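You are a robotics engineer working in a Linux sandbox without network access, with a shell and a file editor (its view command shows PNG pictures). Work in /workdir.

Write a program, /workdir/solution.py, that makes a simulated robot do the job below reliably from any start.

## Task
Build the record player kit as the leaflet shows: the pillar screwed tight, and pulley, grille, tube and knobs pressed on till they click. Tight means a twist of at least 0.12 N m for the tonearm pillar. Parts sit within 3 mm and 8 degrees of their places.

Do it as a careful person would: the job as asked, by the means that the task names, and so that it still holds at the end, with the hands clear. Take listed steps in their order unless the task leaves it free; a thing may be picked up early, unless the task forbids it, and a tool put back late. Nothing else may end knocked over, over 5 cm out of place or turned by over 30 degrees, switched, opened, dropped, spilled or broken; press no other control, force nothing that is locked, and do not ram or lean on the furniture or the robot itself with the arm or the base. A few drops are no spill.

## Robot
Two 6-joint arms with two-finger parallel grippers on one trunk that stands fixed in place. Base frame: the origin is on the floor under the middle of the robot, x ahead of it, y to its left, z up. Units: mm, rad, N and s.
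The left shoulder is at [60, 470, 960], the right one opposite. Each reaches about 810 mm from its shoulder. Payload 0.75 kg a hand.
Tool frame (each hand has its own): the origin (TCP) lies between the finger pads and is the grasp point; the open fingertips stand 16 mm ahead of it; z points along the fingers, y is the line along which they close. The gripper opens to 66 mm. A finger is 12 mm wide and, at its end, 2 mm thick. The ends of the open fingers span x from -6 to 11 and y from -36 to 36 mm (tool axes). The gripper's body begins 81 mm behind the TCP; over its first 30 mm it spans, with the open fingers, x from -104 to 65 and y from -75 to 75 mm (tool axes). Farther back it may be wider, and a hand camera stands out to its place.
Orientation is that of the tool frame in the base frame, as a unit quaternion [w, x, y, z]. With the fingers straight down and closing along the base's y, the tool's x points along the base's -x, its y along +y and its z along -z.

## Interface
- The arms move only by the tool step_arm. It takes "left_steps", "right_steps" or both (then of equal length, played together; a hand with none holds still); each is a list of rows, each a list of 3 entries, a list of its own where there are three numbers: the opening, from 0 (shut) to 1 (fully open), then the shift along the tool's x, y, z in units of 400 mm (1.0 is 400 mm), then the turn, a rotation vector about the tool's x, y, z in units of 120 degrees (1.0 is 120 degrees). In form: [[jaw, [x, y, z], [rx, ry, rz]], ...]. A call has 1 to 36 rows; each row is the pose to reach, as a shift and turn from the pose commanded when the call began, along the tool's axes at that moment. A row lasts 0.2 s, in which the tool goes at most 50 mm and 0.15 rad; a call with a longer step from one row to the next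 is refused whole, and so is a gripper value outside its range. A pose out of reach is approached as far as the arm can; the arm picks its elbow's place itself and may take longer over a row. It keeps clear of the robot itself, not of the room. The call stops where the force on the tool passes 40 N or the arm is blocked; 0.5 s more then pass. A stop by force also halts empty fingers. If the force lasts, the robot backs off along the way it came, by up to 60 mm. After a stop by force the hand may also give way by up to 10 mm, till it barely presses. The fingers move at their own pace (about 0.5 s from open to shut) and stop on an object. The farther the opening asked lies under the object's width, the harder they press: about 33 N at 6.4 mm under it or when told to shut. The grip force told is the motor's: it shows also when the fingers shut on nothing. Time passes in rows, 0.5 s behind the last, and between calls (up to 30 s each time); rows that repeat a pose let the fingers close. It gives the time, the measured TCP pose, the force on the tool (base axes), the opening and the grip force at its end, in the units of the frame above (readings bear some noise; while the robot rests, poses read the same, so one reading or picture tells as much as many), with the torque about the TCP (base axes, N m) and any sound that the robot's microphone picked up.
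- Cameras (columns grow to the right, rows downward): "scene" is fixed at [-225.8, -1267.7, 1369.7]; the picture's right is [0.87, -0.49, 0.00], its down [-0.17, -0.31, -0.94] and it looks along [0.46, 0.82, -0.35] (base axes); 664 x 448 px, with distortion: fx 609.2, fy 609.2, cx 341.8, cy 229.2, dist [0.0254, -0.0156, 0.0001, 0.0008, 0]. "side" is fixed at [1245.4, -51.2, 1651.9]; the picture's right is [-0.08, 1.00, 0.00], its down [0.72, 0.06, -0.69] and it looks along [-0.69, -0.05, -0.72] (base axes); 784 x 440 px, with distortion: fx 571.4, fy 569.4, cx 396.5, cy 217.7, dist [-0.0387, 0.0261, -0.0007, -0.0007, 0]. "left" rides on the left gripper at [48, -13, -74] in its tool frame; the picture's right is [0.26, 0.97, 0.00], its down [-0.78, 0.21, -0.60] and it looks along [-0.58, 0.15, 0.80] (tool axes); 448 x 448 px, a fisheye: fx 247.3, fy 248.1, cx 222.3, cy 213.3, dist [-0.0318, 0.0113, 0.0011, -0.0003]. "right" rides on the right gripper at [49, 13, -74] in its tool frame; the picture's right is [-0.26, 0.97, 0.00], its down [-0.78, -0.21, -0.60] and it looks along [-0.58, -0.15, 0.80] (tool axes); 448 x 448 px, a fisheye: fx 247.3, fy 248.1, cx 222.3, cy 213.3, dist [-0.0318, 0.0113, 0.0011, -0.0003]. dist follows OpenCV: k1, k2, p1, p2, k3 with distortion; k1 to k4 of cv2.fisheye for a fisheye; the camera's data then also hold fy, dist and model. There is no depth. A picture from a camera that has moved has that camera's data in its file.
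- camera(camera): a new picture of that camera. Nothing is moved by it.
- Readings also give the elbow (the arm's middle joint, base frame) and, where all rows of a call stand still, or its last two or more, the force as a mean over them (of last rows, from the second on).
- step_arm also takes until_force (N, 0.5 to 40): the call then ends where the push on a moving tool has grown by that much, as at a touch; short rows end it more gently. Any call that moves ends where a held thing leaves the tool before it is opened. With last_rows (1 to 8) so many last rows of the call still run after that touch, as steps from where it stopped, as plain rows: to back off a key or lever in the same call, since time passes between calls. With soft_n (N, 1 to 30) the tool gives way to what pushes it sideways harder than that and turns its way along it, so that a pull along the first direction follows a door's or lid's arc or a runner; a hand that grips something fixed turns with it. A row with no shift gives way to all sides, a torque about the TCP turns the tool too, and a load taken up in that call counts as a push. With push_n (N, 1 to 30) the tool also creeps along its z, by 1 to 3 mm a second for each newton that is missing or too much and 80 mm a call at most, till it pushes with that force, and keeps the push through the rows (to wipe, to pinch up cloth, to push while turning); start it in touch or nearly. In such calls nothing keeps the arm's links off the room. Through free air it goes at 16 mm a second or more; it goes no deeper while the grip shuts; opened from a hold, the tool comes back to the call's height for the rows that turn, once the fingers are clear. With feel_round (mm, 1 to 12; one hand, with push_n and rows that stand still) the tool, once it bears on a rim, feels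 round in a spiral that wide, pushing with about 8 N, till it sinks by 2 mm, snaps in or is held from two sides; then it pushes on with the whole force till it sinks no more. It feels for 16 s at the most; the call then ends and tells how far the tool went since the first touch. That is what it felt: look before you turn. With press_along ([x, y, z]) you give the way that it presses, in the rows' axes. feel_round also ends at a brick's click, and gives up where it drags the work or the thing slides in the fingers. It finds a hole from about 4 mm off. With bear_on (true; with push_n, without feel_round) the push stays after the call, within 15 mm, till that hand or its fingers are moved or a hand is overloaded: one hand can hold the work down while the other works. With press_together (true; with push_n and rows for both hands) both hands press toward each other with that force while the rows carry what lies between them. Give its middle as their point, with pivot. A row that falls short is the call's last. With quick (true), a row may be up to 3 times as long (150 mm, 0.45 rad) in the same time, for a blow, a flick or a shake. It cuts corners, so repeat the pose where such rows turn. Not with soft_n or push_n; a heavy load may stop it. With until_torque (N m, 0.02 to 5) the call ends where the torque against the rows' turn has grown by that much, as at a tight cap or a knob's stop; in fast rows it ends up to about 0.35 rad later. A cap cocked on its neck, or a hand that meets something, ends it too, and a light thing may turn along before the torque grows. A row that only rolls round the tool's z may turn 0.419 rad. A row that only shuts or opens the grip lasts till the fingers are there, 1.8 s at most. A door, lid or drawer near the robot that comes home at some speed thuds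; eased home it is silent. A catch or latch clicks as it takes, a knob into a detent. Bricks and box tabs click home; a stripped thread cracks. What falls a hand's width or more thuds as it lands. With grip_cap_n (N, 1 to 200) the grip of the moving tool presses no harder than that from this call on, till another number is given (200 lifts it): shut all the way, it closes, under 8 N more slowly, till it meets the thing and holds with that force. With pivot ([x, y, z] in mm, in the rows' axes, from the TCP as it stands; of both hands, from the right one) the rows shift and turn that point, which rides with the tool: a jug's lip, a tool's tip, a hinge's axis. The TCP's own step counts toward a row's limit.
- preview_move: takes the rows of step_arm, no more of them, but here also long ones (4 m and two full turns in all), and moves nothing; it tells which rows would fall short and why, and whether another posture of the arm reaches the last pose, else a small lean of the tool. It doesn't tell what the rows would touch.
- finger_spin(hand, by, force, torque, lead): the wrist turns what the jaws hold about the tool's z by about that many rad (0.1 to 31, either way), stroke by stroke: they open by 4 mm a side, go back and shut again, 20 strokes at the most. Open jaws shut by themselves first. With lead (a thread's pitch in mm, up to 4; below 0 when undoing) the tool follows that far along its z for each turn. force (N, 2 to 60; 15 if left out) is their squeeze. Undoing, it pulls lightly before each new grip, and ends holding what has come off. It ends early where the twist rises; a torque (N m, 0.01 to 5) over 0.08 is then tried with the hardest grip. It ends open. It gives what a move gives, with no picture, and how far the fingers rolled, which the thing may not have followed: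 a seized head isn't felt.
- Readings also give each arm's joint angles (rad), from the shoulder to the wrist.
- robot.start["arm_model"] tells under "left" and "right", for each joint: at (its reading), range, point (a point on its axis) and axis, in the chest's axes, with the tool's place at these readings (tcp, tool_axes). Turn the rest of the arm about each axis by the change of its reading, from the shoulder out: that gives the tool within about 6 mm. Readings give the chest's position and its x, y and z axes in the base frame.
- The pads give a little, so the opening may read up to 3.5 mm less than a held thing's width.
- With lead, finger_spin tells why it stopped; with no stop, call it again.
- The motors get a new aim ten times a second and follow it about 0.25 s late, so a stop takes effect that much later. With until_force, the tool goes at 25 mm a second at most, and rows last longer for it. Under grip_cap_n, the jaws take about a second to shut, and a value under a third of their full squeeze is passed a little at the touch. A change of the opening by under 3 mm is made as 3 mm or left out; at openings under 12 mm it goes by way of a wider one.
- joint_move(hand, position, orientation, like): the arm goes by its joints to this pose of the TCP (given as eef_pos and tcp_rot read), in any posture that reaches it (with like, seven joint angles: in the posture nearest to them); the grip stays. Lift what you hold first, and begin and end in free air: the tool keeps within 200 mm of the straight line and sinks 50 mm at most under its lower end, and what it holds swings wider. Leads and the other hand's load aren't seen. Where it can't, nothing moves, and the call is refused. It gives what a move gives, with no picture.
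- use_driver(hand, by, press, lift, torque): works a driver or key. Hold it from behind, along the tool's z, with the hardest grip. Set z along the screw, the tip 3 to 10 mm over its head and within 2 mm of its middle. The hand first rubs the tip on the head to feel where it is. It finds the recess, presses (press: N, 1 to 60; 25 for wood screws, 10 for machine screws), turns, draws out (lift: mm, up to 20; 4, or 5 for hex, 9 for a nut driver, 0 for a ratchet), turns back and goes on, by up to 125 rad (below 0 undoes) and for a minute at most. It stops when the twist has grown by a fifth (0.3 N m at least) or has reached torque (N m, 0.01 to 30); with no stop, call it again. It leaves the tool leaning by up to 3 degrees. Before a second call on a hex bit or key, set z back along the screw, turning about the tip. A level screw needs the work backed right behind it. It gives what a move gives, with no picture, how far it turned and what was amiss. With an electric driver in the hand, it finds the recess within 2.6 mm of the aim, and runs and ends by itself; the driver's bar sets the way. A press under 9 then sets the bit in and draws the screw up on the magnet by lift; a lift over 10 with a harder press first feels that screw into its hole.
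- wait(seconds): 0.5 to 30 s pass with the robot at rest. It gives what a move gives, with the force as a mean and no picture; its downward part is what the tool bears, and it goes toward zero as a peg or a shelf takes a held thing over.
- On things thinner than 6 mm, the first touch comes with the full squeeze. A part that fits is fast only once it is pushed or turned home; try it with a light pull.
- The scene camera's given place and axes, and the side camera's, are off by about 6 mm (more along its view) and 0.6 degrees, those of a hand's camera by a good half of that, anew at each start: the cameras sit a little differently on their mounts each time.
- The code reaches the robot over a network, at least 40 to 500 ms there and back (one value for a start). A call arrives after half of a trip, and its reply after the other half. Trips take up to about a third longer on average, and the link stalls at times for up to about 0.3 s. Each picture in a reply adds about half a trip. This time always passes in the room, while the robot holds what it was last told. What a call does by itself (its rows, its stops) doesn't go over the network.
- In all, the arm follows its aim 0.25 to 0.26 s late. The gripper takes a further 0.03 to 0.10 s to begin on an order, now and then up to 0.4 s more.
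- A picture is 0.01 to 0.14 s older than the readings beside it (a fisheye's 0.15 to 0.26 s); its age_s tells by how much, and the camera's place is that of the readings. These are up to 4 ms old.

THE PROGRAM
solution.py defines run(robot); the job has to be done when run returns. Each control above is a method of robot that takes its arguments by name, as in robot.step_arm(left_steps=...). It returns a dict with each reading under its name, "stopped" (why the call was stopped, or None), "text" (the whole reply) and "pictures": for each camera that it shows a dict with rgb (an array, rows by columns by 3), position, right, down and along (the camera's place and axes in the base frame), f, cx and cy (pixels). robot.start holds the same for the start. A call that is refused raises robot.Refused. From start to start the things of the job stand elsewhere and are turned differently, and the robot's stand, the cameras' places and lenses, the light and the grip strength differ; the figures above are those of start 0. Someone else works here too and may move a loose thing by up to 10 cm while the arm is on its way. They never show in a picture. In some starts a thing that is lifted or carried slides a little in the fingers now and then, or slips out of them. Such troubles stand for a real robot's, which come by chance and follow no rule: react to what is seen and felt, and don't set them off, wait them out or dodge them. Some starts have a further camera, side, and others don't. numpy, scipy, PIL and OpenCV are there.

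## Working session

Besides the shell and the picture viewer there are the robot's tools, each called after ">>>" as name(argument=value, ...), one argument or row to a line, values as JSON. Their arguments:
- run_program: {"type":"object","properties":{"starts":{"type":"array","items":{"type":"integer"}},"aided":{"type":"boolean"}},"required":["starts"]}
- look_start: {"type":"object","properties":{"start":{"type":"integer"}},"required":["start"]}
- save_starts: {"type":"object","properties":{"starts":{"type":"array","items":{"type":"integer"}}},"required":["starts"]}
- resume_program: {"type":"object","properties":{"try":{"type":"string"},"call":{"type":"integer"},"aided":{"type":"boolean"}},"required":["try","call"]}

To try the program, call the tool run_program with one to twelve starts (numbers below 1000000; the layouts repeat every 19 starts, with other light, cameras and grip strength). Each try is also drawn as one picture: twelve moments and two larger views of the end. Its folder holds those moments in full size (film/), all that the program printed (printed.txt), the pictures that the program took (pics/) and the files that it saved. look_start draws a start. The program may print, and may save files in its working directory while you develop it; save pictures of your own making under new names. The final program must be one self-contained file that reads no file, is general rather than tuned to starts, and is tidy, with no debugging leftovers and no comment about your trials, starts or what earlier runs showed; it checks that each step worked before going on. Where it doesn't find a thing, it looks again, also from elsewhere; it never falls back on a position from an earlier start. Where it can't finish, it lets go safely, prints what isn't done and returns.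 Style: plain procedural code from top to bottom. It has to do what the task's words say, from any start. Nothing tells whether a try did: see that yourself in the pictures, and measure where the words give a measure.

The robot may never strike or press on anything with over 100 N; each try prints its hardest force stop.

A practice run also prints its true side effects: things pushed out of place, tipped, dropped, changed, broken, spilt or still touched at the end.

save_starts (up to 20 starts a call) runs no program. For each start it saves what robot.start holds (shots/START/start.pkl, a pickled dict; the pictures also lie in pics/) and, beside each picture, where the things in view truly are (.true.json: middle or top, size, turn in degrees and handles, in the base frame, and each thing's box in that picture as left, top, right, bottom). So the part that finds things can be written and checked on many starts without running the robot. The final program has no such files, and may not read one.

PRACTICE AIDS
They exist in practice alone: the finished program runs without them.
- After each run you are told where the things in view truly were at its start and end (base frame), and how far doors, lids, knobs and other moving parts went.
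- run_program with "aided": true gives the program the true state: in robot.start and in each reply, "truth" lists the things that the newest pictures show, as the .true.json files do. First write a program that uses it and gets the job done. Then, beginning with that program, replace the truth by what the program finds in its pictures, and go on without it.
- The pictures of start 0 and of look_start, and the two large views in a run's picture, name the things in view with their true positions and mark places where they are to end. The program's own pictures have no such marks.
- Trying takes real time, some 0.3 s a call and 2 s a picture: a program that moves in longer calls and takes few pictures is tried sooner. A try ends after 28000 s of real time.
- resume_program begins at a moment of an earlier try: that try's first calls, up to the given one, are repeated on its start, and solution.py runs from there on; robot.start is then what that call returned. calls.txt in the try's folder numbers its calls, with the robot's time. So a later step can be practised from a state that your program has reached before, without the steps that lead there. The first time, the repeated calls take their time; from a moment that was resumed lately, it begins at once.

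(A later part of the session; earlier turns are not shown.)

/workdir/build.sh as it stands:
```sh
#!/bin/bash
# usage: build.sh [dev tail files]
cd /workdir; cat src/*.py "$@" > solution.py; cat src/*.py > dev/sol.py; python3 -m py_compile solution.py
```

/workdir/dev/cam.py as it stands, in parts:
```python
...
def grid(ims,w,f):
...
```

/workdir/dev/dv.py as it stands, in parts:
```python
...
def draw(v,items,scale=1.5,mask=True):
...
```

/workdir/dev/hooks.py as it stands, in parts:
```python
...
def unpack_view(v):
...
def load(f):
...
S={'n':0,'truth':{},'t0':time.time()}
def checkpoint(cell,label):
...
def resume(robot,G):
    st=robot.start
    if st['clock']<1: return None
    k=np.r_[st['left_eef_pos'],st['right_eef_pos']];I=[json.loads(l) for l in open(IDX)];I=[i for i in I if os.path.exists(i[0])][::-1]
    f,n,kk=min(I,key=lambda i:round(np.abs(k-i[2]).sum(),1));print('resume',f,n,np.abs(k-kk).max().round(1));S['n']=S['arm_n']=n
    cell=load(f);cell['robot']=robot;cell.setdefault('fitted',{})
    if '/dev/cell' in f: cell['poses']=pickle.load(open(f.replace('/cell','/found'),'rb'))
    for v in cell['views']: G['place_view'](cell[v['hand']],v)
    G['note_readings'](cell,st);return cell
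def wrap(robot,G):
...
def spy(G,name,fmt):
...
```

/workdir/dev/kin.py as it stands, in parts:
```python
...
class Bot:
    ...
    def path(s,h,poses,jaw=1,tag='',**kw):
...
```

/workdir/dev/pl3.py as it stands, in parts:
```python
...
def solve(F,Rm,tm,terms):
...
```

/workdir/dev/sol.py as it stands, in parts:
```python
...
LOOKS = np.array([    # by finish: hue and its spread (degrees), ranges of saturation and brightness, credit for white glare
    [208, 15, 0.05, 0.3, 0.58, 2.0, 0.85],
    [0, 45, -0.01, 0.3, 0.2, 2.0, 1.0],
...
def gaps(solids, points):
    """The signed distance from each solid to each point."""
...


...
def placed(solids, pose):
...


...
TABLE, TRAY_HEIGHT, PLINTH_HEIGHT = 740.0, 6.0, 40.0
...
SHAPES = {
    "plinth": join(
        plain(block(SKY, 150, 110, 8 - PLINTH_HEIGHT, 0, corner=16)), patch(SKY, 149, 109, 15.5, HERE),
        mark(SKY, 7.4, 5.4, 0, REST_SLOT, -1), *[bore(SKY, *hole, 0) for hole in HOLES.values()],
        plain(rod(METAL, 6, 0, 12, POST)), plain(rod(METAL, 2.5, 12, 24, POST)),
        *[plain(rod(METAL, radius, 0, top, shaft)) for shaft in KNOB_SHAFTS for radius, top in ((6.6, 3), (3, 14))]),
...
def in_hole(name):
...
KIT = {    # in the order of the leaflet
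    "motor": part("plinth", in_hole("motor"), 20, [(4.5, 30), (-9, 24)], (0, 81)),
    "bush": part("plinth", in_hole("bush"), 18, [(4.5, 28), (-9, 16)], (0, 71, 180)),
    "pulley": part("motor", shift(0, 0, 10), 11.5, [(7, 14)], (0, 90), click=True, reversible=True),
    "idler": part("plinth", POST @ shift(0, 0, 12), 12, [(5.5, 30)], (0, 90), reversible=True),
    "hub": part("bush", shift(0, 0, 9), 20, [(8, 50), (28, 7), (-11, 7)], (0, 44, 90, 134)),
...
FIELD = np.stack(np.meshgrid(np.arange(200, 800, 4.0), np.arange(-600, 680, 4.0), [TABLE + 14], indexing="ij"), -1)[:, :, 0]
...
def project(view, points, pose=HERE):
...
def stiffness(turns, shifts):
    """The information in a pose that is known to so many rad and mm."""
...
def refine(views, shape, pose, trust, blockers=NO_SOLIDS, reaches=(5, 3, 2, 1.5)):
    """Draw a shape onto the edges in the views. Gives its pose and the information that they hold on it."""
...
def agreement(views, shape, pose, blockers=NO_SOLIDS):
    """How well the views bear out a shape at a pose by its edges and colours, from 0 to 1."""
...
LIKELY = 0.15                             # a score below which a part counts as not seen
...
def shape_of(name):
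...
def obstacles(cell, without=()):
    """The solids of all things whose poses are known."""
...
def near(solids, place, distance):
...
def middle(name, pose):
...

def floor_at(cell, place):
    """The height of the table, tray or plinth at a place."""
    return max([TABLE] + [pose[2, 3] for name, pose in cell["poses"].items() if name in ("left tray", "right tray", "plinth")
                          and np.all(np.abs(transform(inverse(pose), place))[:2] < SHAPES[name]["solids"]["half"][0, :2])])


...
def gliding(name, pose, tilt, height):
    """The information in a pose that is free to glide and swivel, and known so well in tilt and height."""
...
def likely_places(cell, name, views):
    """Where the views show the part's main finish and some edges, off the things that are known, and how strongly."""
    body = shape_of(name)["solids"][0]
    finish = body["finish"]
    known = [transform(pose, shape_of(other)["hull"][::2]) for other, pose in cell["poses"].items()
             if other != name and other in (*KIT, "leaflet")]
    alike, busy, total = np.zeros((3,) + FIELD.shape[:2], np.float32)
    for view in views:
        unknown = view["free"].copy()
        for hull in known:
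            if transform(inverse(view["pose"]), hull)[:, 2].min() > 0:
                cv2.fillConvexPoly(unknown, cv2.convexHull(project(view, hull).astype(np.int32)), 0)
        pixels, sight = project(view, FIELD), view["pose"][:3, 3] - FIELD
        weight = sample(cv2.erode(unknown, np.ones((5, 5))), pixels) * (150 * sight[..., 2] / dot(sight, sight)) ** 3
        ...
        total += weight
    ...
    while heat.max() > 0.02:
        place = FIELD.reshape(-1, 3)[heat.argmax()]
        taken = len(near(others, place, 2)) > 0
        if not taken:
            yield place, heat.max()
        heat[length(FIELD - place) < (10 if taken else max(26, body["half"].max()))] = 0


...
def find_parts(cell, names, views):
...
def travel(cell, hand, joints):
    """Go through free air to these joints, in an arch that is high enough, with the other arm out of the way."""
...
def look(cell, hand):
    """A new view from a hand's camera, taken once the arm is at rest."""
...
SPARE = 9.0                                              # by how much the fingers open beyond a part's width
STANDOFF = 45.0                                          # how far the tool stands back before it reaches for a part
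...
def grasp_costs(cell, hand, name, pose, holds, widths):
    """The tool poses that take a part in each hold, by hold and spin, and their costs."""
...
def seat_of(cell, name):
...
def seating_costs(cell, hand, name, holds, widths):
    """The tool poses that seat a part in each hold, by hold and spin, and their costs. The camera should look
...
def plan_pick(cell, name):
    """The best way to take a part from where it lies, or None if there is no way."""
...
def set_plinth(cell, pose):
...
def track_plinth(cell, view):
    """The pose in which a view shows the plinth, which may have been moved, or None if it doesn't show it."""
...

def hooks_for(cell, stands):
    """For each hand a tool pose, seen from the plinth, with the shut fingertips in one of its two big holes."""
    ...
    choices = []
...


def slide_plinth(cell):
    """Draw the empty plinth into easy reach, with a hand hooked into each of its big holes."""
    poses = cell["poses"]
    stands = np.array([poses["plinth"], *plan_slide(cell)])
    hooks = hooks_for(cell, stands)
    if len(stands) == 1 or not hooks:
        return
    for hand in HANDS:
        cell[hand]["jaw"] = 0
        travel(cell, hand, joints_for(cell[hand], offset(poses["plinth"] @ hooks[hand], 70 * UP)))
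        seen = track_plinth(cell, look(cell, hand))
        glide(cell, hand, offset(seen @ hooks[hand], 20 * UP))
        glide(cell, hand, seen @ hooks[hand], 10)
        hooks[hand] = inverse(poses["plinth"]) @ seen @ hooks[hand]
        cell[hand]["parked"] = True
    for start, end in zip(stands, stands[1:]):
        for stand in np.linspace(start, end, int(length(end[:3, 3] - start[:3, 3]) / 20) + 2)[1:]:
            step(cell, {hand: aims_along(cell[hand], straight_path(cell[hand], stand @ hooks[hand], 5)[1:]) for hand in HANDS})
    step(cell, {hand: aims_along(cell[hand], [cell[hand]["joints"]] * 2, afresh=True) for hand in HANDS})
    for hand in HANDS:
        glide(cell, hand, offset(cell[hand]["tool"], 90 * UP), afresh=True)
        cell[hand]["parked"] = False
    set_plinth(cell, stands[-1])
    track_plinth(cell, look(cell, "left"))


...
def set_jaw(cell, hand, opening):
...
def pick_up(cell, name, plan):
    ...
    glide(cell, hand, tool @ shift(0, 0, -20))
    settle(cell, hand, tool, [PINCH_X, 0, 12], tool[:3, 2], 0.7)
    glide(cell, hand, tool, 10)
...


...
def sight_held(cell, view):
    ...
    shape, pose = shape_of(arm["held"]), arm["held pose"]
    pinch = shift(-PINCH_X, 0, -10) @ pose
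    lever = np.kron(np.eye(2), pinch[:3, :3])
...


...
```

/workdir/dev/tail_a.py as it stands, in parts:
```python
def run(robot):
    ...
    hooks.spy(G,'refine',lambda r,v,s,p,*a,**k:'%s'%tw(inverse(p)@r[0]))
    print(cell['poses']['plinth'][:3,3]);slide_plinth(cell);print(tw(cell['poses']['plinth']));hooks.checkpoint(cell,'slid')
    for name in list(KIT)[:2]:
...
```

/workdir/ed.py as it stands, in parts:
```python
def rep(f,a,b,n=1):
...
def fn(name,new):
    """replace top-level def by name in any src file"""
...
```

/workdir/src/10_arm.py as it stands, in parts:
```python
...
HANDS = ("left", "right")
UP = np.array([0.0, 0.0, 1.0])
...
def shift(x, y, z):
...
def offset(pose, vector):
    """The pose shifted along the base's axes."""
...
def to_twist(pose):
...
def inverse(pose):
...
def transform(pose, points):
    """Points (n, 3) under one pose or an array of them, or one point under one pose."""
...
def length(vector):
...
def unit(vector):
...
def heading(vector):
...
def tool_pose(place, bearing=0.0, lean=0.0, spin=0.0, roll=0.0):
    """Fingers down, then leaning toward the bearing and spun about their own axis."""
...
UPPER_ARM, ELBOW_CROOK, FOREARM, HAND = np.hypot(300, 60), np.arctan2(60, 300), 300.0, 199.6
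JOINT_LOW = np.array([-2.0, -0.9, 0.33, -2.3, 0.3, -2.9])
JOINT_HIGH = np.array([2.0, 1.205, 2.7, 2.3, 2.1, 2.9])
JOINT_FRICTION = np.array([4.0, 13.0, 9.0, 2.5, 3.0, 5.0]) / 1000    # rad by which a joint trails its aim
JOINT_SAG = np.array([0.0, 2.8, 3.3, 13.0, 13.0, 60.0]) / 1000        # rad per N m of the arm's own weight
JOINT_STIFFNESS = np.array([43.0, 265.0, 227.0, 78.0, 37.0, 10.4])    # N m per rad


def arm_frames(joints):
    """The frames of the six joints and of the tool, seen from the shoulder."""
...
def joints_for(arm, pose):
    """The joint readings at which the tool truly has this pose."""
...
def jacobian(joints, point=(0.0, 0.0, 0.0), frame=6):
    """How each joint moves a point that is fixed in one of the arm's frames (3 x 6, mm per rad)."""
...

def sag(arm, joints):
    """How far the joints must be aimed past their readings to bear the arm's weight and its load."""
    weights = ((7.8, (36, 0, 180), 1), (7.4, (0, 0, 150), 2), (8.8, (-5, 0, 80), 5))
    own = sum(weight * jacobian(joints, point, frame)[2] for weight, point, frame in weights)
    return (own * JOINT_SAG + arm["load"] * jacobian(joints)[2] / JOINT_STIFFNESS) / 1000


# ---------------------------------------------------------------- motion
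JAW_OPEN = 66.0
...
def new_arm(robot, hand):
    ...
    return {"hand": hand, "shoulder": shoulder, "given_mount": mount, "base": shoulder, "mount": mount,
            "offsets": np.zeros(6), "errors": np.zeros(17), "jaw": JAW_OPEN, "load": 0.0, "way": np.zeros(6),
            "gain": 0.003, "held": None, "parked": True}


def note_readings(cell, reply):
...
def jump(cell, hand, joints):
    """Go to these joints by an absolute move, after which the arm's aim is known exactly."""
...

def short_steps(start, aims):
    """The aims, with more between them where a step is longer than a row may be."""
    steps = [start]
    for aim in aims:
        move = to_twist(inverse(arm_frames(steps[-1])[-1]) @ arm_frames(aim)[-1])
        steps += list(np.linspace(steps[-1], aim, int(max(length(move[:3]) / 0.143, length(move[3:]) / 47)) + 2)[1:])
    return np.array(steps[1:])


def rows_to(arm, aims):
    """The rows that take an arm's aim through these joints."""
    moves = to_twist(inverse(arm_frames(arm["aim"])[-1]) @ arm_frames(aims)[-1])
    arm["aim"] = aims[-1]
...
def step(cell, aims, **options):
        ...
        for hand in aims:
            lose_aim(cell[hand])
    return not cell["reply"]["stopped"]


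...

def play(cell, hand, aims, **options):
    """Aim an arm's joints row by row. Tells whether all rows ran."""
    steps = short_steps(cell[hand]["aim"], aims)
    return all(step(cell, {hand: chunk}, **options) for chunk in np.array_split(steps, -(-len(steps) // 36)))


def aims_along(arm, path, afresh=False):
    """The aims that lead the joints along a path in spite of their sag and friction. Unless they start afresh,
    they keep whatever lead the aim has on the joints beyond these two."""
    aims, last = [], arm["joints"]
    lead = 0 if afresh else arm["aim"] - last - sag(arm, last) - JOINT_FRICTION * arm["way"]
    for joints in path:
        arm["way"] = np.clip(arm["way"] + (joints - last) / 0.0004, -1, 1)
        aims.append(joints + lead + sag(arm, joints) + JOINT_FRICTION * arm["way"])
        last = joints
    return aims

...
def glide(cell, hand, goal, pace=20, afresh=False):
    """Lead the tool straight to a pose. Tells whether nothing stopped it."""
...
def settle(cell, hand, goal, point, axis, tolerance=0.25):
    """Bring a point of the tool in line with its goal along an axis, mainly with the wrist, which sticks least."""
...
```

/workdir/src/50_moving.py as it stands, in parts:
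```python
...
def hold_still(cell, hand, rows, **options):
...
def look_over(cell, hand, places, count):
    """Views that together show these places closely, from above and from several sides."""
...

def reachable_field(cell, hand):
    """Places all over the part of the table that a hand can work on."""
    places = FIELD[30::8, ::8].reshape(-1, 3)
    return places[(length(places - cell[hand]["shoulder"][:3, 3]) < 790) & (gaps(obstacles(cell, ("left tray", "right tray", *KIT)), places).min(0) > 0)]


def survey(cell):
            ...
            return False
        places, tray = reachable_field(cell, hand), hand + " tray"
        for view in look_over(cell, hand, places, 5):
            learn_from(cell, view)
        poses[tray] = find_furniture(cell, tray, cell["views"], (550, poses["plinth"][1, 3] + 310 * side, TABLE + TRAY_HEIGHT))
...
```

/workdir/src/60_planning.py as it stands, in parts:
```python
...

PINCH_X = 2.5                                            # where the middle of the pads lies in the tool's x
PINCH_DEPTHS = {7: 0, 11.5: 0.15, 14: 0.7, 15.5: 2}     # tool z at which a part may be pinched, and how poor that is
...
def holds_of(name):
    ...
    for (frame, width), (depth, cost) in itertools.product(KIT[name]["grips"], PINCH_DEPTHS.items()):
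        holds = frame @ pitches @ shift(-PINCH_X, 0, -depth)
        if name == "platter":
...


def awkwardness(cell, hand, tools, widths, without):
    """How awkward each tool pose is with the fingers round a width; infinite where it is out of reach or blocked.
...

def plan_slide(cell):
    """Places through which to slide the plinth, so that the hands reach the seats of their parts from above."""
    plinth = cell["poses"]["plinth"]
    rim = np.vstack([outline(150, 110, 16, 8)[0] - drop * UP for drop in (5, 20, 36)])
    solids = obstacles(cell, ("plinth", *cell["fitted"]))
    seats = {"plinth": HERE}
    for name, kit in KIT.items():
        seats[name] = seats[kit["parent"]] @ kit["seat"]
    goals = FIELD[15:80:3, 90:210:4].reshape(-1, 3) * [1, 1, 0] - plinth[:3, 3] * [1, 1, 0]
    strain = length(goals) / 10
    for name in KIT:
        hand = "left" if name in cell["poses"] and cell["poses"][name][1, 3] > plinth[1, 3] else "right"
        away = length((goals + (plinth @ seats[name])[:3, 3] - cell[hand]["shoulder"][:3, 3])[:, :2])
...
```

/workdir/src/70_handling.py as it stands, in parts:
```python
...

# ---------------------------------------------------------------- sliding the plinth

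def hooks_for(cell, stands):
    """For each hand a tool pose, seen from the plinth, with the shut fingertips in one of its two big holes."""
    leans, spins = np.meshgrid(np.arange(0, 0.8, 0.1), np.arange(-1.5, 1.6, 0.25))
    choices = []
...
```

```bash
cd /workdir && python3 - <<'E'
from ed import *
fn('hooks_for','')
fn('slide_plinth','''
def slide_plinth(cell):
    """Draw the empty plinth into easy reach by the web between two of its holes."""
    poses = cell["poses"]
    hand, hold, stands = plan_slide(cell)
    arm = cell[hand]
    arm["jaw"] = 53
    travel(cell, hand, joints_for(arm, offset(poses["plinth"] @ hold, 60 * UP)))
    seen = track_plinth(cell, look(cell, hand))
    glide(cell, hand, seen @ hold @ shift(0, 0, -18))
    settle(cell, hand, seen @ hold, PINCH, (seen @ hold)[:3, 2], 0.7)
    glide(cell, hand, seen @ hold, 8)
    set_jaw(cell, hand, 0)
    hold = inverse(poses["plinth"]) @ seen @ hold
    for start, end in zip(stands, stands[1:]):
        for stand in np.linspace(start, end, int(length(end[:3, 3] - start[:3, 3]) / 25) + 2)[1:]:
            glide(cell, hand, stand @ hold, 12)
    glide(cell, hand, stands[-1] @ hold, 12)
    glide(cell, hand, arm["tool"], afresh=True)
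    set_plinth(cell, arm["tool"] @ inverse(hold))
    set_jaw(cell, hand, 53)
    glide(cell, hand, arm["tool"] @ shift(0, 0, -70))
    track_plinth(cell, look(cell, hand))
''')
rep('60','def plan_slide(cell):','def plan_way(cell):')
open('src/60_planning.py','a').write('''

def plan_slide(cell):
    """The hand that slides the plinth, its tool's pose in the plinth's frame, and the plinth's poses on the way."""
    stands = np.array([cell["poses"]["plinth"], *plan_way(cell)])
    motor, bush = in_hole("motor")[:3, 3], in_hole("bush")[:3, 3]
    leans, spins, rolls = np.reshape(np.meshgrid(np.arange(-0.8, 0.81, 0.1), [0, np.pi], np.arange(-0.24, 0.25, 0.06)), (3, -1))
    holds = tool_pose(0.47 * motor + 0.53 * bush - 4 * UP, heading(bush - motor) + np.pi / 2, leans, spins, rolls) @ shift(*-PINCH)
    costs = np.array([awkwardness(cell, hand, stands[:, None] @ holds, np.array([44]), ("plinth",)).mean(0) for hand in HANDS])
    side, hold = np.unravel_index((costs + 10 * rolls ** 2).argmin(), costs.shape)
    return HANDS[side], holds[hold], stands if np.isfinite(costs.min()) else stands[:1]
''')
rep('60','''PINCH_X = 2.5                                            # where the middle of the pads lies in the tool's x''','''PINCH = np.array([2.5, 0.0, 10.0])                       # the middle of the fingertips in the tool's frame''')
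rep('60','shift(-PINCH_X, 0, -depth)','shift(-PINCH[0], 0, -depth)')
rep('70','[PINCH_X, 0, 12]','PINCH');rep('70','shift(-PINCH_X, 0, -10)','shift(*-PINCH)')
fn('rows_to','');fn('step','');fn('lose_aim','')
fn('play','''
def play(cell, hand, aims, **options):
    """Aim an arm's joints row by row. Tells whether all rows ran in full; if not, the robot has moved the aim itself."""
    arm = cell[hand]
    steps = short_steps(arm["aim"], np.clip(aims, JOINT_LOW - 0.2, JOINT_HIGH + [0.2, 0.01, 0.2, 0.2, 0.08, 0.1]))
    for chunk in np.array_split(steps, -(-len(steps) // 36)):
        moves = to_twist(inverse(arm_frames(arm["aim"])[-1]) @ arm_frames(chunk)[-1])
        rows = [[float(np.clip(arm["jaw"] / JAW_OPEN, 0, 1)), (move[3:] / 400).tolist(), (move[:3] / np.radians(120)).tolist()]
                for move in moves]
        arm["aim"] = chunk[-1]
        note_readings(cell, cell["robot"].step_arm(**{hand + "_steps": rows}, **options))
        if cell["reply"]["stopped"] or "out of reach" in cell["reply"]["text"]:
            arm["aim"], arm["astray"] = arm["joints"], True
            return False
    return True
''')
fn('short_steps','''
def short_steps(start, aims):
    """The aims, with more between them where a step is longer than a row may be."""
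    steps, ahead = [start], list(aims)[::-1]
    while ahead:
        move = to_twist(inverse(arm_frames(steps[-1])[-1]) @ arm_frames(ahead[-1])[-1])
        if length(move[:3]) < 0.146 and length(move[3:]) < 49:
            steps.append(ahead.pop())
        else:
            ahead.append((steps[-1] + ahead[-1]) / 2)
    return np.array(steps[1:])
''')
rep('10','JOINT_LOW = np.array([-2.0, -0.9, 0.33, -2.3, 0.3, -2.9])','JOINT_LOW = np.array([-2.0, -0.9, 0.33, -2.3, 0.3, -2.8])')
rep('10','2.1, 2.9])','2.1, 2.8])');rep('10','0.08, 0.1]','0.08, 0.2]')
E
./build.sh dev/tail_a.py; cd dev; sed -i 's/w=plan_slide(cell);o=\[.*$/h,H,w=plan_slide(cell);o=["slide %s %s %s %s"%(h,w[0][:2,3].round(),w[-1][:2,3].round(),np.degrees(np.arcsin(H[2,:2])).round())]/' t11.py;  python3 - <<'E'
from dv import *
for s in range(19):
    cell=pickle.load(open(f'cell{s}.pkl','rb'));cell['poses']=P=pickle.load(open(f'found{s}.pkl','rb'));cell['fitted']={}
    h,H,w=plan_slide(cell);print(s,h,w[0][:2,3].round(),round(np.degrees(heading(w[0][:3,0]))),w[-1][:2,3].round(),np.degrees(np.arcsin(H[2,:2])).round(),P['left tray'][:2,3].round(),P['right tray'][:2,3].round())
E
```

```text
0 left [552.  71.] -90 [296.  48.] [-0.  0.] [552. 380.] [ 553. -240.]
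1 left [486. -53.] -92 [296. -64.] [0. 3.] [554. 281.] [ 558. -339.]
2 left [514.  24.] 3 [344. -80.] [-6. -0.] [557. 277.] [ 547. -340.]
3 left [551. -30.] -93 [308. -48.] [17.  7.] [554. 276.] [ 550. -343.]
4 left [485.   5.] -169 [356. -32.] [-23.   0.] [549. 333.] [ 557. -287.]
5 left [547.  63.] -91 [296.  48.] [-0.  0.] [552. 373.] [ 543. -247.]
6 left [484. -28.] 165 [356. -16.] [-40.   3.] [563. 269.] [ 548. -350.]
7 left [475. -37.] -174 [344. -16.] [-29.   0.] [551. 276.] [ 549. -343.]
8 left [553. 121.] -90 [296.  96.] [-0.  0.] [554. 415.] [ 554. -189.]
9 right [532.  67.] 79 [320.  64.] [-23.  -0.] [549. 405.] [ 551. -242.]
10 right [456. -20.] 12 [356. -96.] [-0.  0.] [541. 275.] [ 543. -342.]
11 left [554.  76.] -89 [296.  48.] [-0.  0.] [550. 379.] [ 548. -241.]
12 left [555.  16.] -90 [296. -16.] [6. 3.] [556. 334.] [ 554. -294.]
13 left [552. -18.] -91 [296. -48.] [11.  7.] [549. 305.] [ 554. -337.]
14 left [551. -25.] -89 [296. -48.] [11.  7.] [548. 286.] [ 554. -334.]
15 left [552.  18.] -90 [296.   0.] [11.  0.] [541. 337.] [ 551. -292.]
16 left [554.  17.] -90 [554.  17.] [-6. -3.] [550. 323.] [ 553. -292.]
17 left [555. -34.] -90 [296. -64.] [11. 10.] [548. 276.] [ 554. -344.]
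18 left [503. -38.] 176 [503. -38.] [46. 10.] [559. 279.] [ 545. -346.]
```

>>> resume_program(
  try="007_start0",
  call=120,
  aided=true,
)

```text
start 0: the program crashed; ended at 225 s after 43 calls; force stops 1, the hardest at 42 N; side effects: player bush is still touched; picture: runs/011_start0/film.png
truly, at the start (base frame, mm): player plinth middle [550.0, 70.0, 772.0], turned -90.0 degrees; brass bearing bush middle [514.0, 237.0, 752.0], turned -27.0 degrees; small motor middle [444.0, 231.0, 755.0], turned -3.0 degrees; rubber idler wheel middle [511.0, -314.0, 751.0], turned -91.0 degrees; drive hub middle [447.0, 339.0, 770.0], turned 48.0 degrees; turntable platter middle [600.0, 380.0, 765.0], turned 0.0 degrees; singles adapter middle [440.0, -333.0, 751.0], turned -90.0 degrees; forked arm rest middle [590.0, -210.0, 782.0], turned -90.0 degrees; tonearm middle [547.0, -145.0, 764.0], turned -90.0 degrees; counterweight middle [519.0, -92.0, 749.0], turned -11.0 degrees; pickup cartridge middle [569.0, -262.0, 758.0], turned -180.0 degrees; small speaker middle [724.0, -314.0, 755.0], turned 152.0 degrees; motor pulley middle [623.0, -220.0, 753.0], turned 31.0 degrees; tonearm pillar middle [690.0, -222.0, 757.0], turned 114.0 degrees; speaker grille middle [590.0, -333.0, 753.0], turned -90.0 degrees; amplifier tube middle [681.0, -156.0, 756.0], turned 51.0 degrees
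truly, at the end (base frame, mm): player plinth middle [293.0, 71.0, 772.0], turned -89.0 degrees; brass bearing bush middle [292.0, 126.0, 838.0], turned -177.0 degrees; small motor middle [414.0, 244.0, 755.0], turned 62.0 degrees; rubber idler wheel middle [511.0, -314.0, 751.0], turned -91.0 degrees; drive hub middle [447.0, 341.0, 770.0], turned 47.0 degrees; turntable platter middle [600.0, 382.0, 765.0], turned 0.0 degrees; singles adapter middle [440.0, -333.0, 751.0], turned -90.0 degrees; forked arm rest middle [590.0, -210.0, 782.0], turned -90.0 degrees; tonearm middle [547.0, -145.0, 764.0], turned -90.0 degrees; counterweight middle [519.0, -93.0, 749.0], turned -9.0 degrees; pickup cartridge middle [569.0, -262.0, 758.0], turned -180.0 degrees; small speaker middle [724.0, -314.0, 755.0], turned 152.0 degrees; motor pulley middle [623.0, -220.0, 753.0], turned 31.0 degrees; tonearm pillar middle [690.0, -222.0, 757.0], turned 114.0 degrees; speaker grille middle [590.0, -333.0, 753.0], turned -90.0 degrees; amplifier tube middle [681.0, -156.0, 756.0], turned 51.0 degrees
ss [4.7 4.7 2.3] F [14.9, 3.3, 4.3]
  #136 glide miss [2.  0.  1.9] F [15.3, 3.3, 6.0]
  #137 glide miss [ 1.7 -2.3  2.2] F [15.7, 2.0, 2.6]
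  #138 glide miss [-1.  -3.   1.4] F [14.8, 1.1, 8.6]
  #139 glide miss [-1.9 -3.1  1.4] F [16.0, -3.1, 7.3]
  #140 glide miss [-0.5 -1.2  1. ] F [15.9, -1.5, 5.0]
  #141 glide miss [1.9 1.  0.3] F [16.1, -1.8, 10.1]
  #142 glide miss [2.8 2.2 0.1] F [15.5, 0.8, 8.5]
  #143 step_arm {'stopped': 'stopped in row 5 (left hand): the force on the tool passed its limit at 42 N (the readings are from after the stop); the commanded pose is now the measured one', 'stopped in row 5 (left hand)': 'the force on the tool passed its limit at 42 N (the readings are from after the stop); the commanded pose is now the measured one'}
  #143 glide miss [-1.  22.8  1.1] F [0.2, -1.6, 5.3]
  #144 glide miss [-1.  22.5  1.1] F [-10.7, 23.5, 20.6]
  #145 glide miss [ 0.1 -0.1 -0. ] F [-3.5, 4.9, 3.0]
  #146 set_jaw 53 -> 52.2 F0.0
  #147 glide miss [ 2.4 -3.2  7.2] F [1.3, 0.6, -3.4]
  #149 refine [-0.   0.   0.2 -0.6 -1.  -0. ]
  #149 agreement 0.50
[  0.    0.  -89.1 295.   71.7 780. ]
== slid: call 148, clock 205, cpu 1, real 45
  #153 refine [ 4.8 -0.  -0.8  0.6 -1.7  2.5]
  #153 agreement 0.01
== motor: call 152, clock 210, cpu 2, real 49
  #156 refine [ -3.8   0.3   1.3  -1.1  -6.3 -11.5]
  #156 agreement 0.53
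  #157 glide miss [-0.6 -0.1 -0. ] F [4.6, -3.2, -0.2]
  #157 settle miss [-0.  -8.9 17.9]
  #158 glide miss [2.2 0.7 0.6] F [0.9, -1.1, 0.5]
  #159 set_jaw 0 -> 26.7 F33.4
  #160 glide miss [-1.3  0.3 -2.1] F [0.3, 0.5, -3.9]
  #163 refine [ 0.   2.8 -0.  -1.5  0.2  0.1]
  #163 agreement 0.47
  #163 refine [ 0.   0.  -0.   0.2  0.1  0.1]
  #163 agreement 0.23
  #163 refine [ 0.   0.  -0.   0.2  0.1  0.1]
  #163 agreement 0.23
Traceback (most recent call last):
  File "solution.py", line 1486, in run
    if pick_up(cell,name,plan): put_in(cell,plan['hand'],name)
                                ~~~~~~^^^^^^^^^^^^^^^^^^^^^^^^
  File "solution.py", line 1450, in put_in
    tool = track_plinth(cell, view) @ place @ inverse(arm["held pose"])
           ~~~~~~~~~~~~~~~~~~~~~~~~~^~~~~~~
ValueError: matmul: Input operand 0 does not have enough dimensions (has 0, gufunc core with signature (n?,k),(k,m?)->(n?,m?) requires 1)
```

```bash
cd /workdir && head -22 runs/011_start0/printed.txt | cut -c1-200; cat > dev/sv.py <<'E'
# sv.py run call[:part] ... : show logged views with overlays
from dv import *
import hooks
def get(run,n):
    d=pickle.load(open(glob.glob(f'/workdir/runs/{run}*/v{n}.pkl')[0],'rb'));return hooks.unpack_view(d['view']),d['cell'],d['truth']
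if __name__=='__main__':
    ims=[];run=sys.argv[1]
    for a in sys.argv[2:]:
        if '_' in a: run=a;continue
        v,c,T=get(run,a.rstrip('r'));arm=c[v['hand']]
        items=[(shape_of(n),p) for n,p in c['poses'].items() if n not in('robot','leaflet') and length(p[:3,3]-v['pose'][:3,3])<350]
        if arm['held']: items.append((shape_of(arm['held']),v['tool']@arm['held pose']))
        ims.append(draw(v,[] if a.endswith('r') else items,1.4,False)[:540])
    grid(ims,min(3,len(ims)),'/workdir/v/a.png')
E
cd dev; python3 sv.py 011 153 156 163
```

```text
resume /workdir/runs/010_start0/ck120.pkl 120 0.0
[551.5  70.7 780. ]
  #124 refine [-0.   0.   0.1 -0.1 -0.2  0.2]
  #124 agreement 0.48
  #125 glide miss [ 0.6 -0.9 -1.3] F [0.9, -1.2, 0.9]
  #128 settle miss [-0.5  0.2 13.4]
  #129 glide miss [ 0.9 -0.8  2.6] F [1.2, -1.6, 1.5]
  #130 set_jaw 0 -> 44.2 F33.2
  #131 glide miss [10.6  3.8  2.2] F [13.0, -7.6, -4.8]
  #132 glide miss [8.2 8.1 2.7] F [14.5, -5.2, -3.6]
  #133 glide miss [6.8 8.7 2.7] F [13.8, -1.7, -0.4]
  #134 glide miss [7.2 7.9 2.4] F [13.1, 0.0, 0.7]
  #135 glide miss [4.7 4.7 2.3] F [14.9, 3.3, 4.3]
  #136 glide miss [2.  0.  1.9] F [15.3, 3.3, 6.0]
  #137 glide miss [ 1.7 -2.3  2.2] F [15.7, 2.0, 2.6]
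  #138 glide miss [-1.  -3.   1.4] F [14.8, 1.1, 8.6]
  #139 glide miss [-1.9 -3.1  1.4] F [16.0, -3.1, 7.3]
  #140 glide miss [-0.5 -1.2  1. ] F [15.9, -1.5, 5.0]
  #141 glide miss [1.9 1.  0.3] F [16.1, -1.8, 10.1]
  #142 glide miss [2.8 2.2 0.1] F [15.5, 0.8, 8.5]
  #143 step_arm {'stopped': 'stopped in row 5 (left hand): the force on the tool passed its limit at 42 N (the readings are from after the stop); the commanded pose is now the measured one', 'stopped 
  #143 glide miss [-1.  22.8  1.1] F [0.2, -1.6, 5.3]
```

View /workdir/v/a.png

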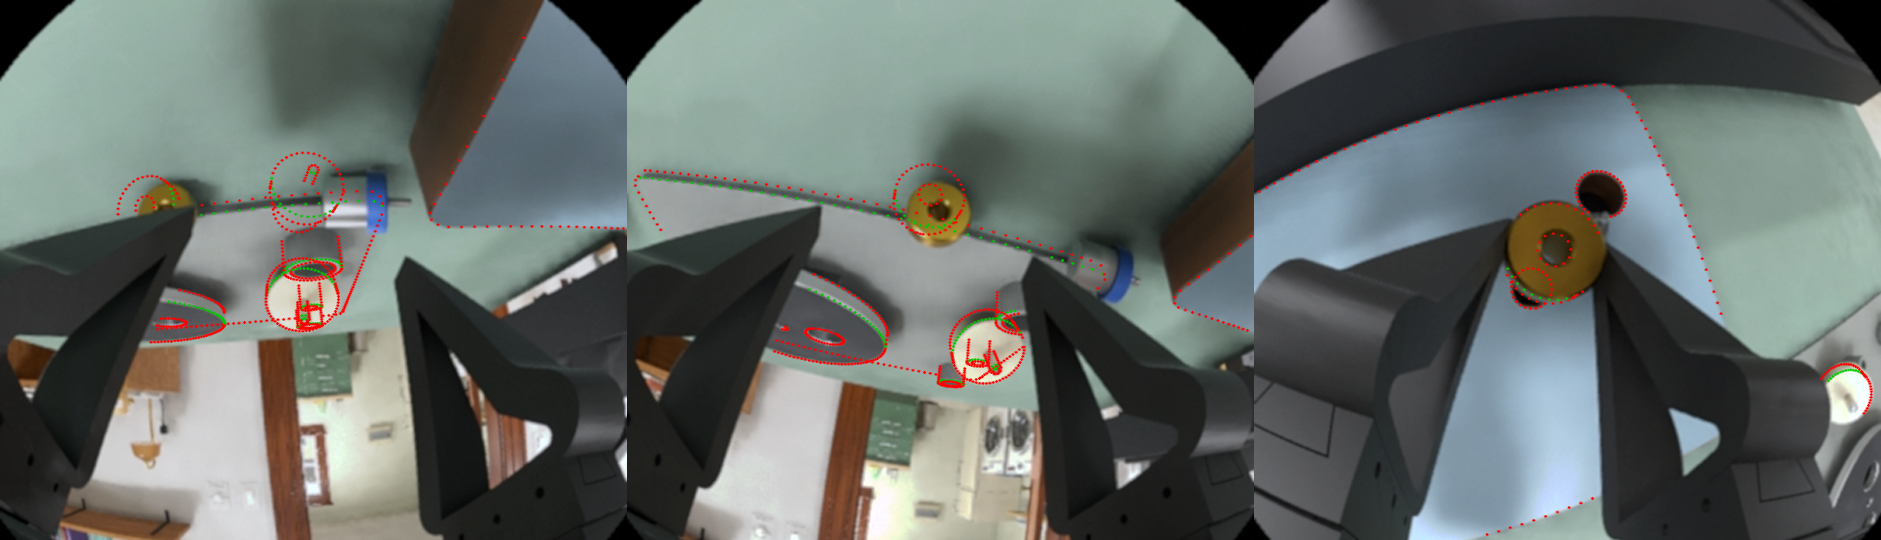

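```bash
cd /workdir && python3 - <<'E'
from ed import *
rep('20','[208, 15, 0.05, 0.3, 0.58, 2.0, 0.85]','[208, 15, 0.05, 0.34, 0.42, 2.0, 0.85]')
fn('sag','''
def sag(arm, joints):
    """How far the joints must be aimed past their readings to bear the arm's weight and to give its push."""
    weights = ((7.8, (36, 0, 180), 1), (7.4, (0, 0, 150), 2), (8.8, (-5, 0, 80), 5))
    own = sum(weight * jacobian(joints, point, frame)[2] for weight, point, frame in weights)
    return (own * JOINT_SAG + arm["push"] @ jacobian(joints + arm["offsets"], PINCH) / JOINT_STIFFNESS) / 1000
''')
rep('10','"load": 0.0, "way": np.zeros(6),\n            ','"push": np.zeros(3),\n            "way": np.zeros(6), ')
rep('60','PINCH = np.array([2.5, 0.0, 10.0])                       # the middle of the fingertips in the tool\'s frame\n','')
rep('10','# N m per rad\n','# N m per rad\nPINCH = np.array([2.5, 0.0, 10.0])                                    # the middle of the fingertips in the tool\'s frame\n')
fn('settle','''
def settle(cell, hand, goal, point, axis, tolerance, tries=5):
    """Edge a point of the tool onward along an axis to its goal. Sideways it is led by the wrist, which sticks least."""
    arm, ease, across = cell[hand], np.array([0, 0, 0.02, 1, 1, 0]), np.eye(3) - np.outer(axis, axis)
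    for _ in range(tries):
        miss = transform(goal, point) - transform(arm["tool"], point)
        if length(across @ miss) < tolerance and miss @ axis < 1:
            break
        moves = across @ jacobian(arm["joints"] + arm["offsets"], point)
        sideways = ease * (np.linalg.solve(moves * ease @ moves.T + 20 * np.eye(3), across @ miss) @ moves)
        play(cell, hand, aims_along(arm, [joints_for(arm, offset(arm["tool"], max(miss @ axis, 0) * axis)) + sideways]))
''')
fn('floor_at','''
def floor_at(cell, places):
    """The height of the table, tray, plinth or platter under a place or an array of them."""
    floors = np.full(np.shape(places)[:-1], TABLE)
    for name in {"left tray", "right tray", "plinth", "platter"} & cell["poses"].keys():
        body = placed(SHAPES[name]["solids"][:1], cell["poses"][name])
        height = body["frame"][0, 2, 3]
        over = gaps(body, np.reshape(places, (-1, 3)) * [1, 1, 0] + height * UP).reshape(floors.shape) < 0
        floors = np.maximum(floors, over * (height + body["half"][0, 2]))
    return floors
''')
rep('45','''    alike, busy, total = np.zeros((3,) + FIELD.shape[:2], np.float32)
''','''    field = FIELD + np.maximum(floor_at(cell, FIELD) - TABLE - TRAY_HEIGHT, 0)[..., None] * UP
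    alike, busy, total = np.zeros((3,) + field.shape[:2], np.float32)
''')
rep('45','project(view, FIELD), view["pose"][:3, 3] - FIELD','project(view, field), view["pose"][:3, 3] - field')
rep('45','place = FIELD.reshape(-1, 3)[heat.argmax()]','place = field.reshape(-1, 3)[heat.argmax()]')
rep('45','heat[length(FIELD - place)','heat[length(field - place)')
fn('reachable_field','''
def reachable_field(cell, hand):
    """Places all over the part of the table that a hand can work on."""
    places = FIELD[::8, ::8].reshape(-1, 3)
    return places[length(places - cell[hand]["shoulder"][:3, 3]) < 790]
''')
rep('50','''        places, tray = reachable_field(cell, hand), hand + " tray"
''','''        places, tray = reachable_field(cell, hand), hand + " tray"
        places = places[(places[:, 0] > 320) & (gaps(obstacles(cell, ("left tray",)), places).min(0) > 0)]
''')
open('src/50_moving.py','a').write('''

def look_again(cell, names, spots, radius):
    """Look for these parts anew within a radius of some spots."""
    views = []
    for hand, side in zip(HANDS, (1, -1)):
        places = reachable_field(cell, hand)
        places = places[(places[:, 1] * side > 0) & (length((places[:, None] - spots)[..., :2]).min(1) < radius)]
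        if len(places) > 3:
            views += look_over(cell, hand, places, min(2 + len(places) // 30, 13))
    if views:
        find_parts(cell, names, views)
''')
s=open('src/70_handling.py').read();s=s[:s.index('def slide_plinth')]+'''def slide_plinth(cell):
    """Draw the empty plinth into easy reach by the web between two of its holes."""
    poses = cell["poses"]
    hand, hold, stands = plan_slide(cell)
    arm = cell[hand]
    arm["jaw"] = 53
    travel(cell, hand, joints_for(arm, offset(poses["plinth"] @ hold, 60 * UP)))
    seen = track_plinth(cell, look(cell, hand))
    reach_in(cell, hand, seen @ hold)
    hold = inverse(poses["plinth"]) @ arm["tool"]
    for start, end in zip(stands, stands[1:]):
        way = end[:3, 3] - start[:3, 3]
        set_push(cell, hand, PLINTH_DRAG * unit(way) + 2 * UP)
        for stand in np.linspace(start, end, int(length(way) / 35) + 2)[1:]:
            glide(cell, hand, stand @ hold, 15)
    set_push(cell, hand, 0 * UP)
    set_plinth(cell, arm["tool"] @ inverse(hold))
    set_jaw(cell, hand, 53)
    back_off(cell, hand, 70)
    track_plinth(cell, look(cell, hand))


# ---------------------------------------------------------------- handling parts

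def set_jaw(cell, hand, opening):
    cell[hand]["jaw"] = opening
    hold_still(cell, hand, 2)


def set_push(cell, hand, push):
    """Let the tool push with this force from where it is."""
    arm = cell[hand]
    arm["push"], arm["way"] = push, np.zeros(6)
    return play(cell, hand, np.linspace(arm["aim"], arm["joints"] + sag(arm, arm["joints"]), 3)[1:])


def reach_in(cell, hand, tool):
    """Bring the tool to a pose along its fingers, and shut them."""
    glide(cell, hand, tool @ shift(0, 0, -20))
    settle(cell, hand, tool @ shift(0, 0, -20), PINCH, tool[:3, 2], 1.2)
    glide(cell, hand, tool, 8)
    settle(cell, hand, tool, PINCH, tool[:3, 2], 0.8, 2)
    set_jaw(cell, hand, 0)


def back_off(cell, hand, distance):
    arm = cell[hand]
    glide(cell, hand, arm["tool"] @ shift(0, 0, -distance), 15)
    if arm["astray"]:
        jump(cell, hand, arm["joints"])


def pick_up(cell, name, plan):
    """Look closely at a part and take it as planned. Tells whether it is in the hand."""
    hand, shape, expected = plan["hand"], shape_of(name), cell["poses"][name]
    arm = cell[hand]
    arm["jaw"] = JAW_OPEN
    travel(cell, hand, joints_for(arm, plan["tool"] @ shift(0, 0, -STANDOFF)))
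    view = look(cell, hand)
    others = near(obstacles(cell, (name, "left tray", "right tray")), middle(name, expected), 120)
    seen = refine([view], shape, expected, gliding(name, expected, 0.02, 2), others, (12, 8, 5, 3, 2, 1.5))[0]
    del cell["poses"][name]
    if agreement([view], shape, seen, others) < LIKELY:
        return False
    arm["jaw"] = plan["width"] + SPARE
    reach_in(cell, hand, seen @ inverse(expected) @ plan["tool"])
    arm["held"], arm["held pose"], arm["grip"] = name, inverse(plan["hold"]), plan["width"]
    glide(cell, hand, offset(arm["tool"], 40 * UP), 12, afresh=True)
    return holding(arm)


def holding(arm):
    """Whether the fingers still stand as far apart as the part in them is wide."""
    return -4.5 < arm["width"] - arm["grip"] < 3


def let_go(cell, hand):
    arm = cell[hand]
    set_jaw(cell, hand, arm["width"] + SPARE + 1)
    arm["held"] = None
    back_off(cell, hand, STANDOFF)


def sight_held(cell, view):
    """Correct where the held part lies in the hand. Gives how well the view bears that out."""
    arm = cell[view["hand"]]
    shape, pose = shape_of(arm["held"]), arm["held pose"]
    pinch = shift(*-PINCH) @ pose
    lever = np.kron(np.eye(2), pinch[:3, :3])
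    lever[3:, :3] = np.cross(pinch[:3, 3], pinch[:3, :3].T).T
    trust = lever.T @ stiffness([0.02, 0.1, 0.02], [2, 0.4, 2]) @ lever
    seen = refine([view], shape, view["tool"] @ pose, trust, reaches=(12, 8, 5, 3, 2, 1.5))[0]
    arm["held pose"] = inverse(view["tool"]) @ seen
    return agreement([view], shape, seen)


def put_down(cell, hand, pose):
    """Lay the held part on the table."""
    arm = cell[hand]
    name = arm["held"]
    travel(cell, hand, joints_for(arm, offset(pose @ inverse(arm["held pose"]), 40 * UP)))
    sight_held(cell, look(cell, hand))
    tool = offset(pose @ inverse(arm["held pose"]), -1.5 * UP)
    glide(cell, hand, tool, 10)
    settle(cell, hand, tool, PINCH, -UP, 5, 1)
    let_go(cell, hand)
    cell["poses"][name] = pose


def put_in(cell, hand, pose):
    arm = cell[hand]
    name = arm["held"]
    kit, place, axis = KIT[name], inverse(cell["poses"]["plinth"]) @ pose, -seat_of(cell, name)[:3, 2]
    travel(cell, hand, joints_for(arm, offset(pose @ inverse(arm["held pose"]), -(kit["depth"] + 45) * axis)))
    for gap, pace in ((10, 12), (2, 3)):
        view = look(cell, hand)
        sight_held(cell, view)
        tool = track_plinth(cell, view) @ place @ inverse(arm["held pose"])
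        entry = offset(tool, -(kit["depth"] + gap) * axis)
        glide(cell, hand, entry, pace)
    settle(cell, hand, entry, arm["held pose"][:3, 3], axis, 0.25)
    glide(cell, hand, offset(arm["tool"], (kit["depth"] + 3) * axis), 4)
    print("left to go", transform(arm["tool"], arm["held pose"][:3, 3]) - transform(tool, arm["held pose"][:3, 3]))
    if kit["click"]:
        for force in (10, 20, 28):
            set_push(cell, hand, force * axis)
            print("pressed", force, transform(arm["tool"], arm["held pose"][:3, 3]) - transform(tool, arm["held pose"][:3, 3]), cell["reply"][hand + "_ft_force"])
            if "click" in cell["reply"]["text"]:
                break
        set_push(cell, hand, 0 * UP)
    let_go(cell, hand)
    cell["fitted"][name] = inverse(cell["poses"]["plinth"]) @ seat_of(cell, name) if kit["round"] else place
    set_plinth(cell, cell["poses"]["plinth"])
    arm["jaw"] = JAW_OPEN
    look(cell, hand)
    return True


def install(cell, name):
    last = cell["poses"].get(name, cell["poses"]["plinth"])[:3, 3]
    for _ in range(5):
        if name not in cell["poses"]:
            look_again(cell, [name], last[None], 130)
            continue
        last = cell["poses"][name][:3, 3]
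        plan = plan_pick(cell, name)
        hand = plan["hand"]
        if not pick_up(cell, name, plan):
            if cell[hand]["held"]:
                let_go(cell, hand)
            continue
        pose, final = plan_put(cell, hand, plan["stops"])
        if not final:
            put_down(cell, hand, pose)
        elif put_in(cell, hand, pose):
            return True
    return False
'''
s=s.replace('# ---------------------------------------------------------------- sliding the plinth\n','# ---------------------------------------------------------------- sliding the plinth\n\nPLINTH_DRAG = 11.0\n\n')
if 'PLINTH_DRAG = ' not in s: s=s.replace('def slide_plinth','PLINTH_DRAG = 11.0\n\n\ndef slide_plinth')
open('src/70_handling.py','w').write(s)
rep('60','def plan_way(cell):','''def plan_put(cell, hand, stops):
    """The pose in which to leave the held part, and whether that is its seat or only a stop on the way."""
    arm = cell[hand]
    name, holds, widths = arm["held"], inverse(arm["held pose"])[None], np.array([arm["grip"]])
    ways = [seating_costs(cell, hand, name, holds, widths)]
    for pose, onward in stops:
        tools, costs = grasp_costs(cell, hand, name, pose, holds, widths)
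        ways.append((tools, costs + onward))
    best = np.argmin([costs.min() for _, costs in ways])
    tools, costs = ways[best]
    return tools[0, costs.argmin()] @ arm["held pose"], best == 0


def plan_way(cell):''')
E
grep -n "sliding the plin" -A4 src/70_handling.py
sed -i "s/    for v in cell\['views'\]: G/    for h in('left','right'): cell[h].setdefault('push',np.zeros(3))\n&/" dev/hooks.py
cat > dev/tail_a.py <<'E'


def run(robot):
    import sys;sys.path.insert(0,'/workdir/dev');import hooks
    G=globals();hooks.wrap(robot,G);cell=hooks.resume(robot,G);hooks.spies(G)
    if not cell.get('slid') and not cell['fitted']:
        slide_plinth(cell);cell['slid']=True;hooks.checkpoint(cell,'slid')
    for name in [n for n in KIT if n not in cell['fitted']][:int(open('/workdir/dev/count.txt').read())]:
        ok=install(cell,name);hooks.checkpoint(cell,name+' %s %s'%(ok,hooks.true_miss(G,name)))
        if not ok: break
E
cat >> dev/hooks.py <<'E'
TN={'speaker':'small speaker','tonearm':'tonearm','motor':'small motor','tube':'amplifier tube'}
def truth_of(T,n):
    r=[t for t in T if (t['name']==TN[n] if n in TN else n.split()[0] in t['name'])];return r[-1] if r and 'knob' not in n else None
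def true_miss(G,n):
    T=list(S['truth'].values());t,p=truth_of(T,n),truth_of(T,'plinth')
    if t and p: return 'TRUE %s tilt %s'%(G['transform'](G['inverse'](G['on_table'](*p['centre'][:2],np.radians(p['yaw']))),np.array(t['centre'])),t.get('tilt'))
def spies(G):
    tw=lambda p:G['to_twist'](p)*[57.3,57.3,57.3,1,1,1];tr=G['transform'];inv=G['inverse']
    spy(G,'settle',lambda r,c,h,g,p,ax,tol,*a:'miss %s'%(tr(c[h]['tool'],p)-tr(g,p)) if tol<1 else '')
    spy(G,'set_jaw',lambda r,c,h,o:'%.0f -> %s'%(o,c[h]['width']) if o==0 else '')
    spy(G,'plan_pick',lambda r,c,n:'%s %s w%d pitch %.0f cost %.1f+%.1f'%(n,r['hand'],r['width'],np.degrees(np.arccos(-r['hold'][2,2].clip(-1,1))),r['pick'],r['left']) if r else n+' NONE')
    spy(G,'pick_up',lambda r,c,n,p:'' if r else 'FAILED')
    spy(G,'look_again',lambda r,c,ns,*a:str([(n,n in c['poses']) for n in ns]))
    f=G['sight_held']
    def sh(c,v):
        a=c[v['hand']];p=a['held pose'];r=f(c,v);print('  #%d held %.2f moved %s width %s'%(S['n'],r,tw(G['shift'](*-G['PINCH'])@a['held pose']@inv(p)@G['shift'](*G['PINCH'])),a['width']));return r
    G['sight_held']=sh
E
echo 7 > dev/count.txt; ./build.sh dev/tail_a.py
```

```text
27:# ---------------------------------------------------------------- sliding the plint
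28-
29-
30-PLINTH_DRAG = 11.0
31-
```

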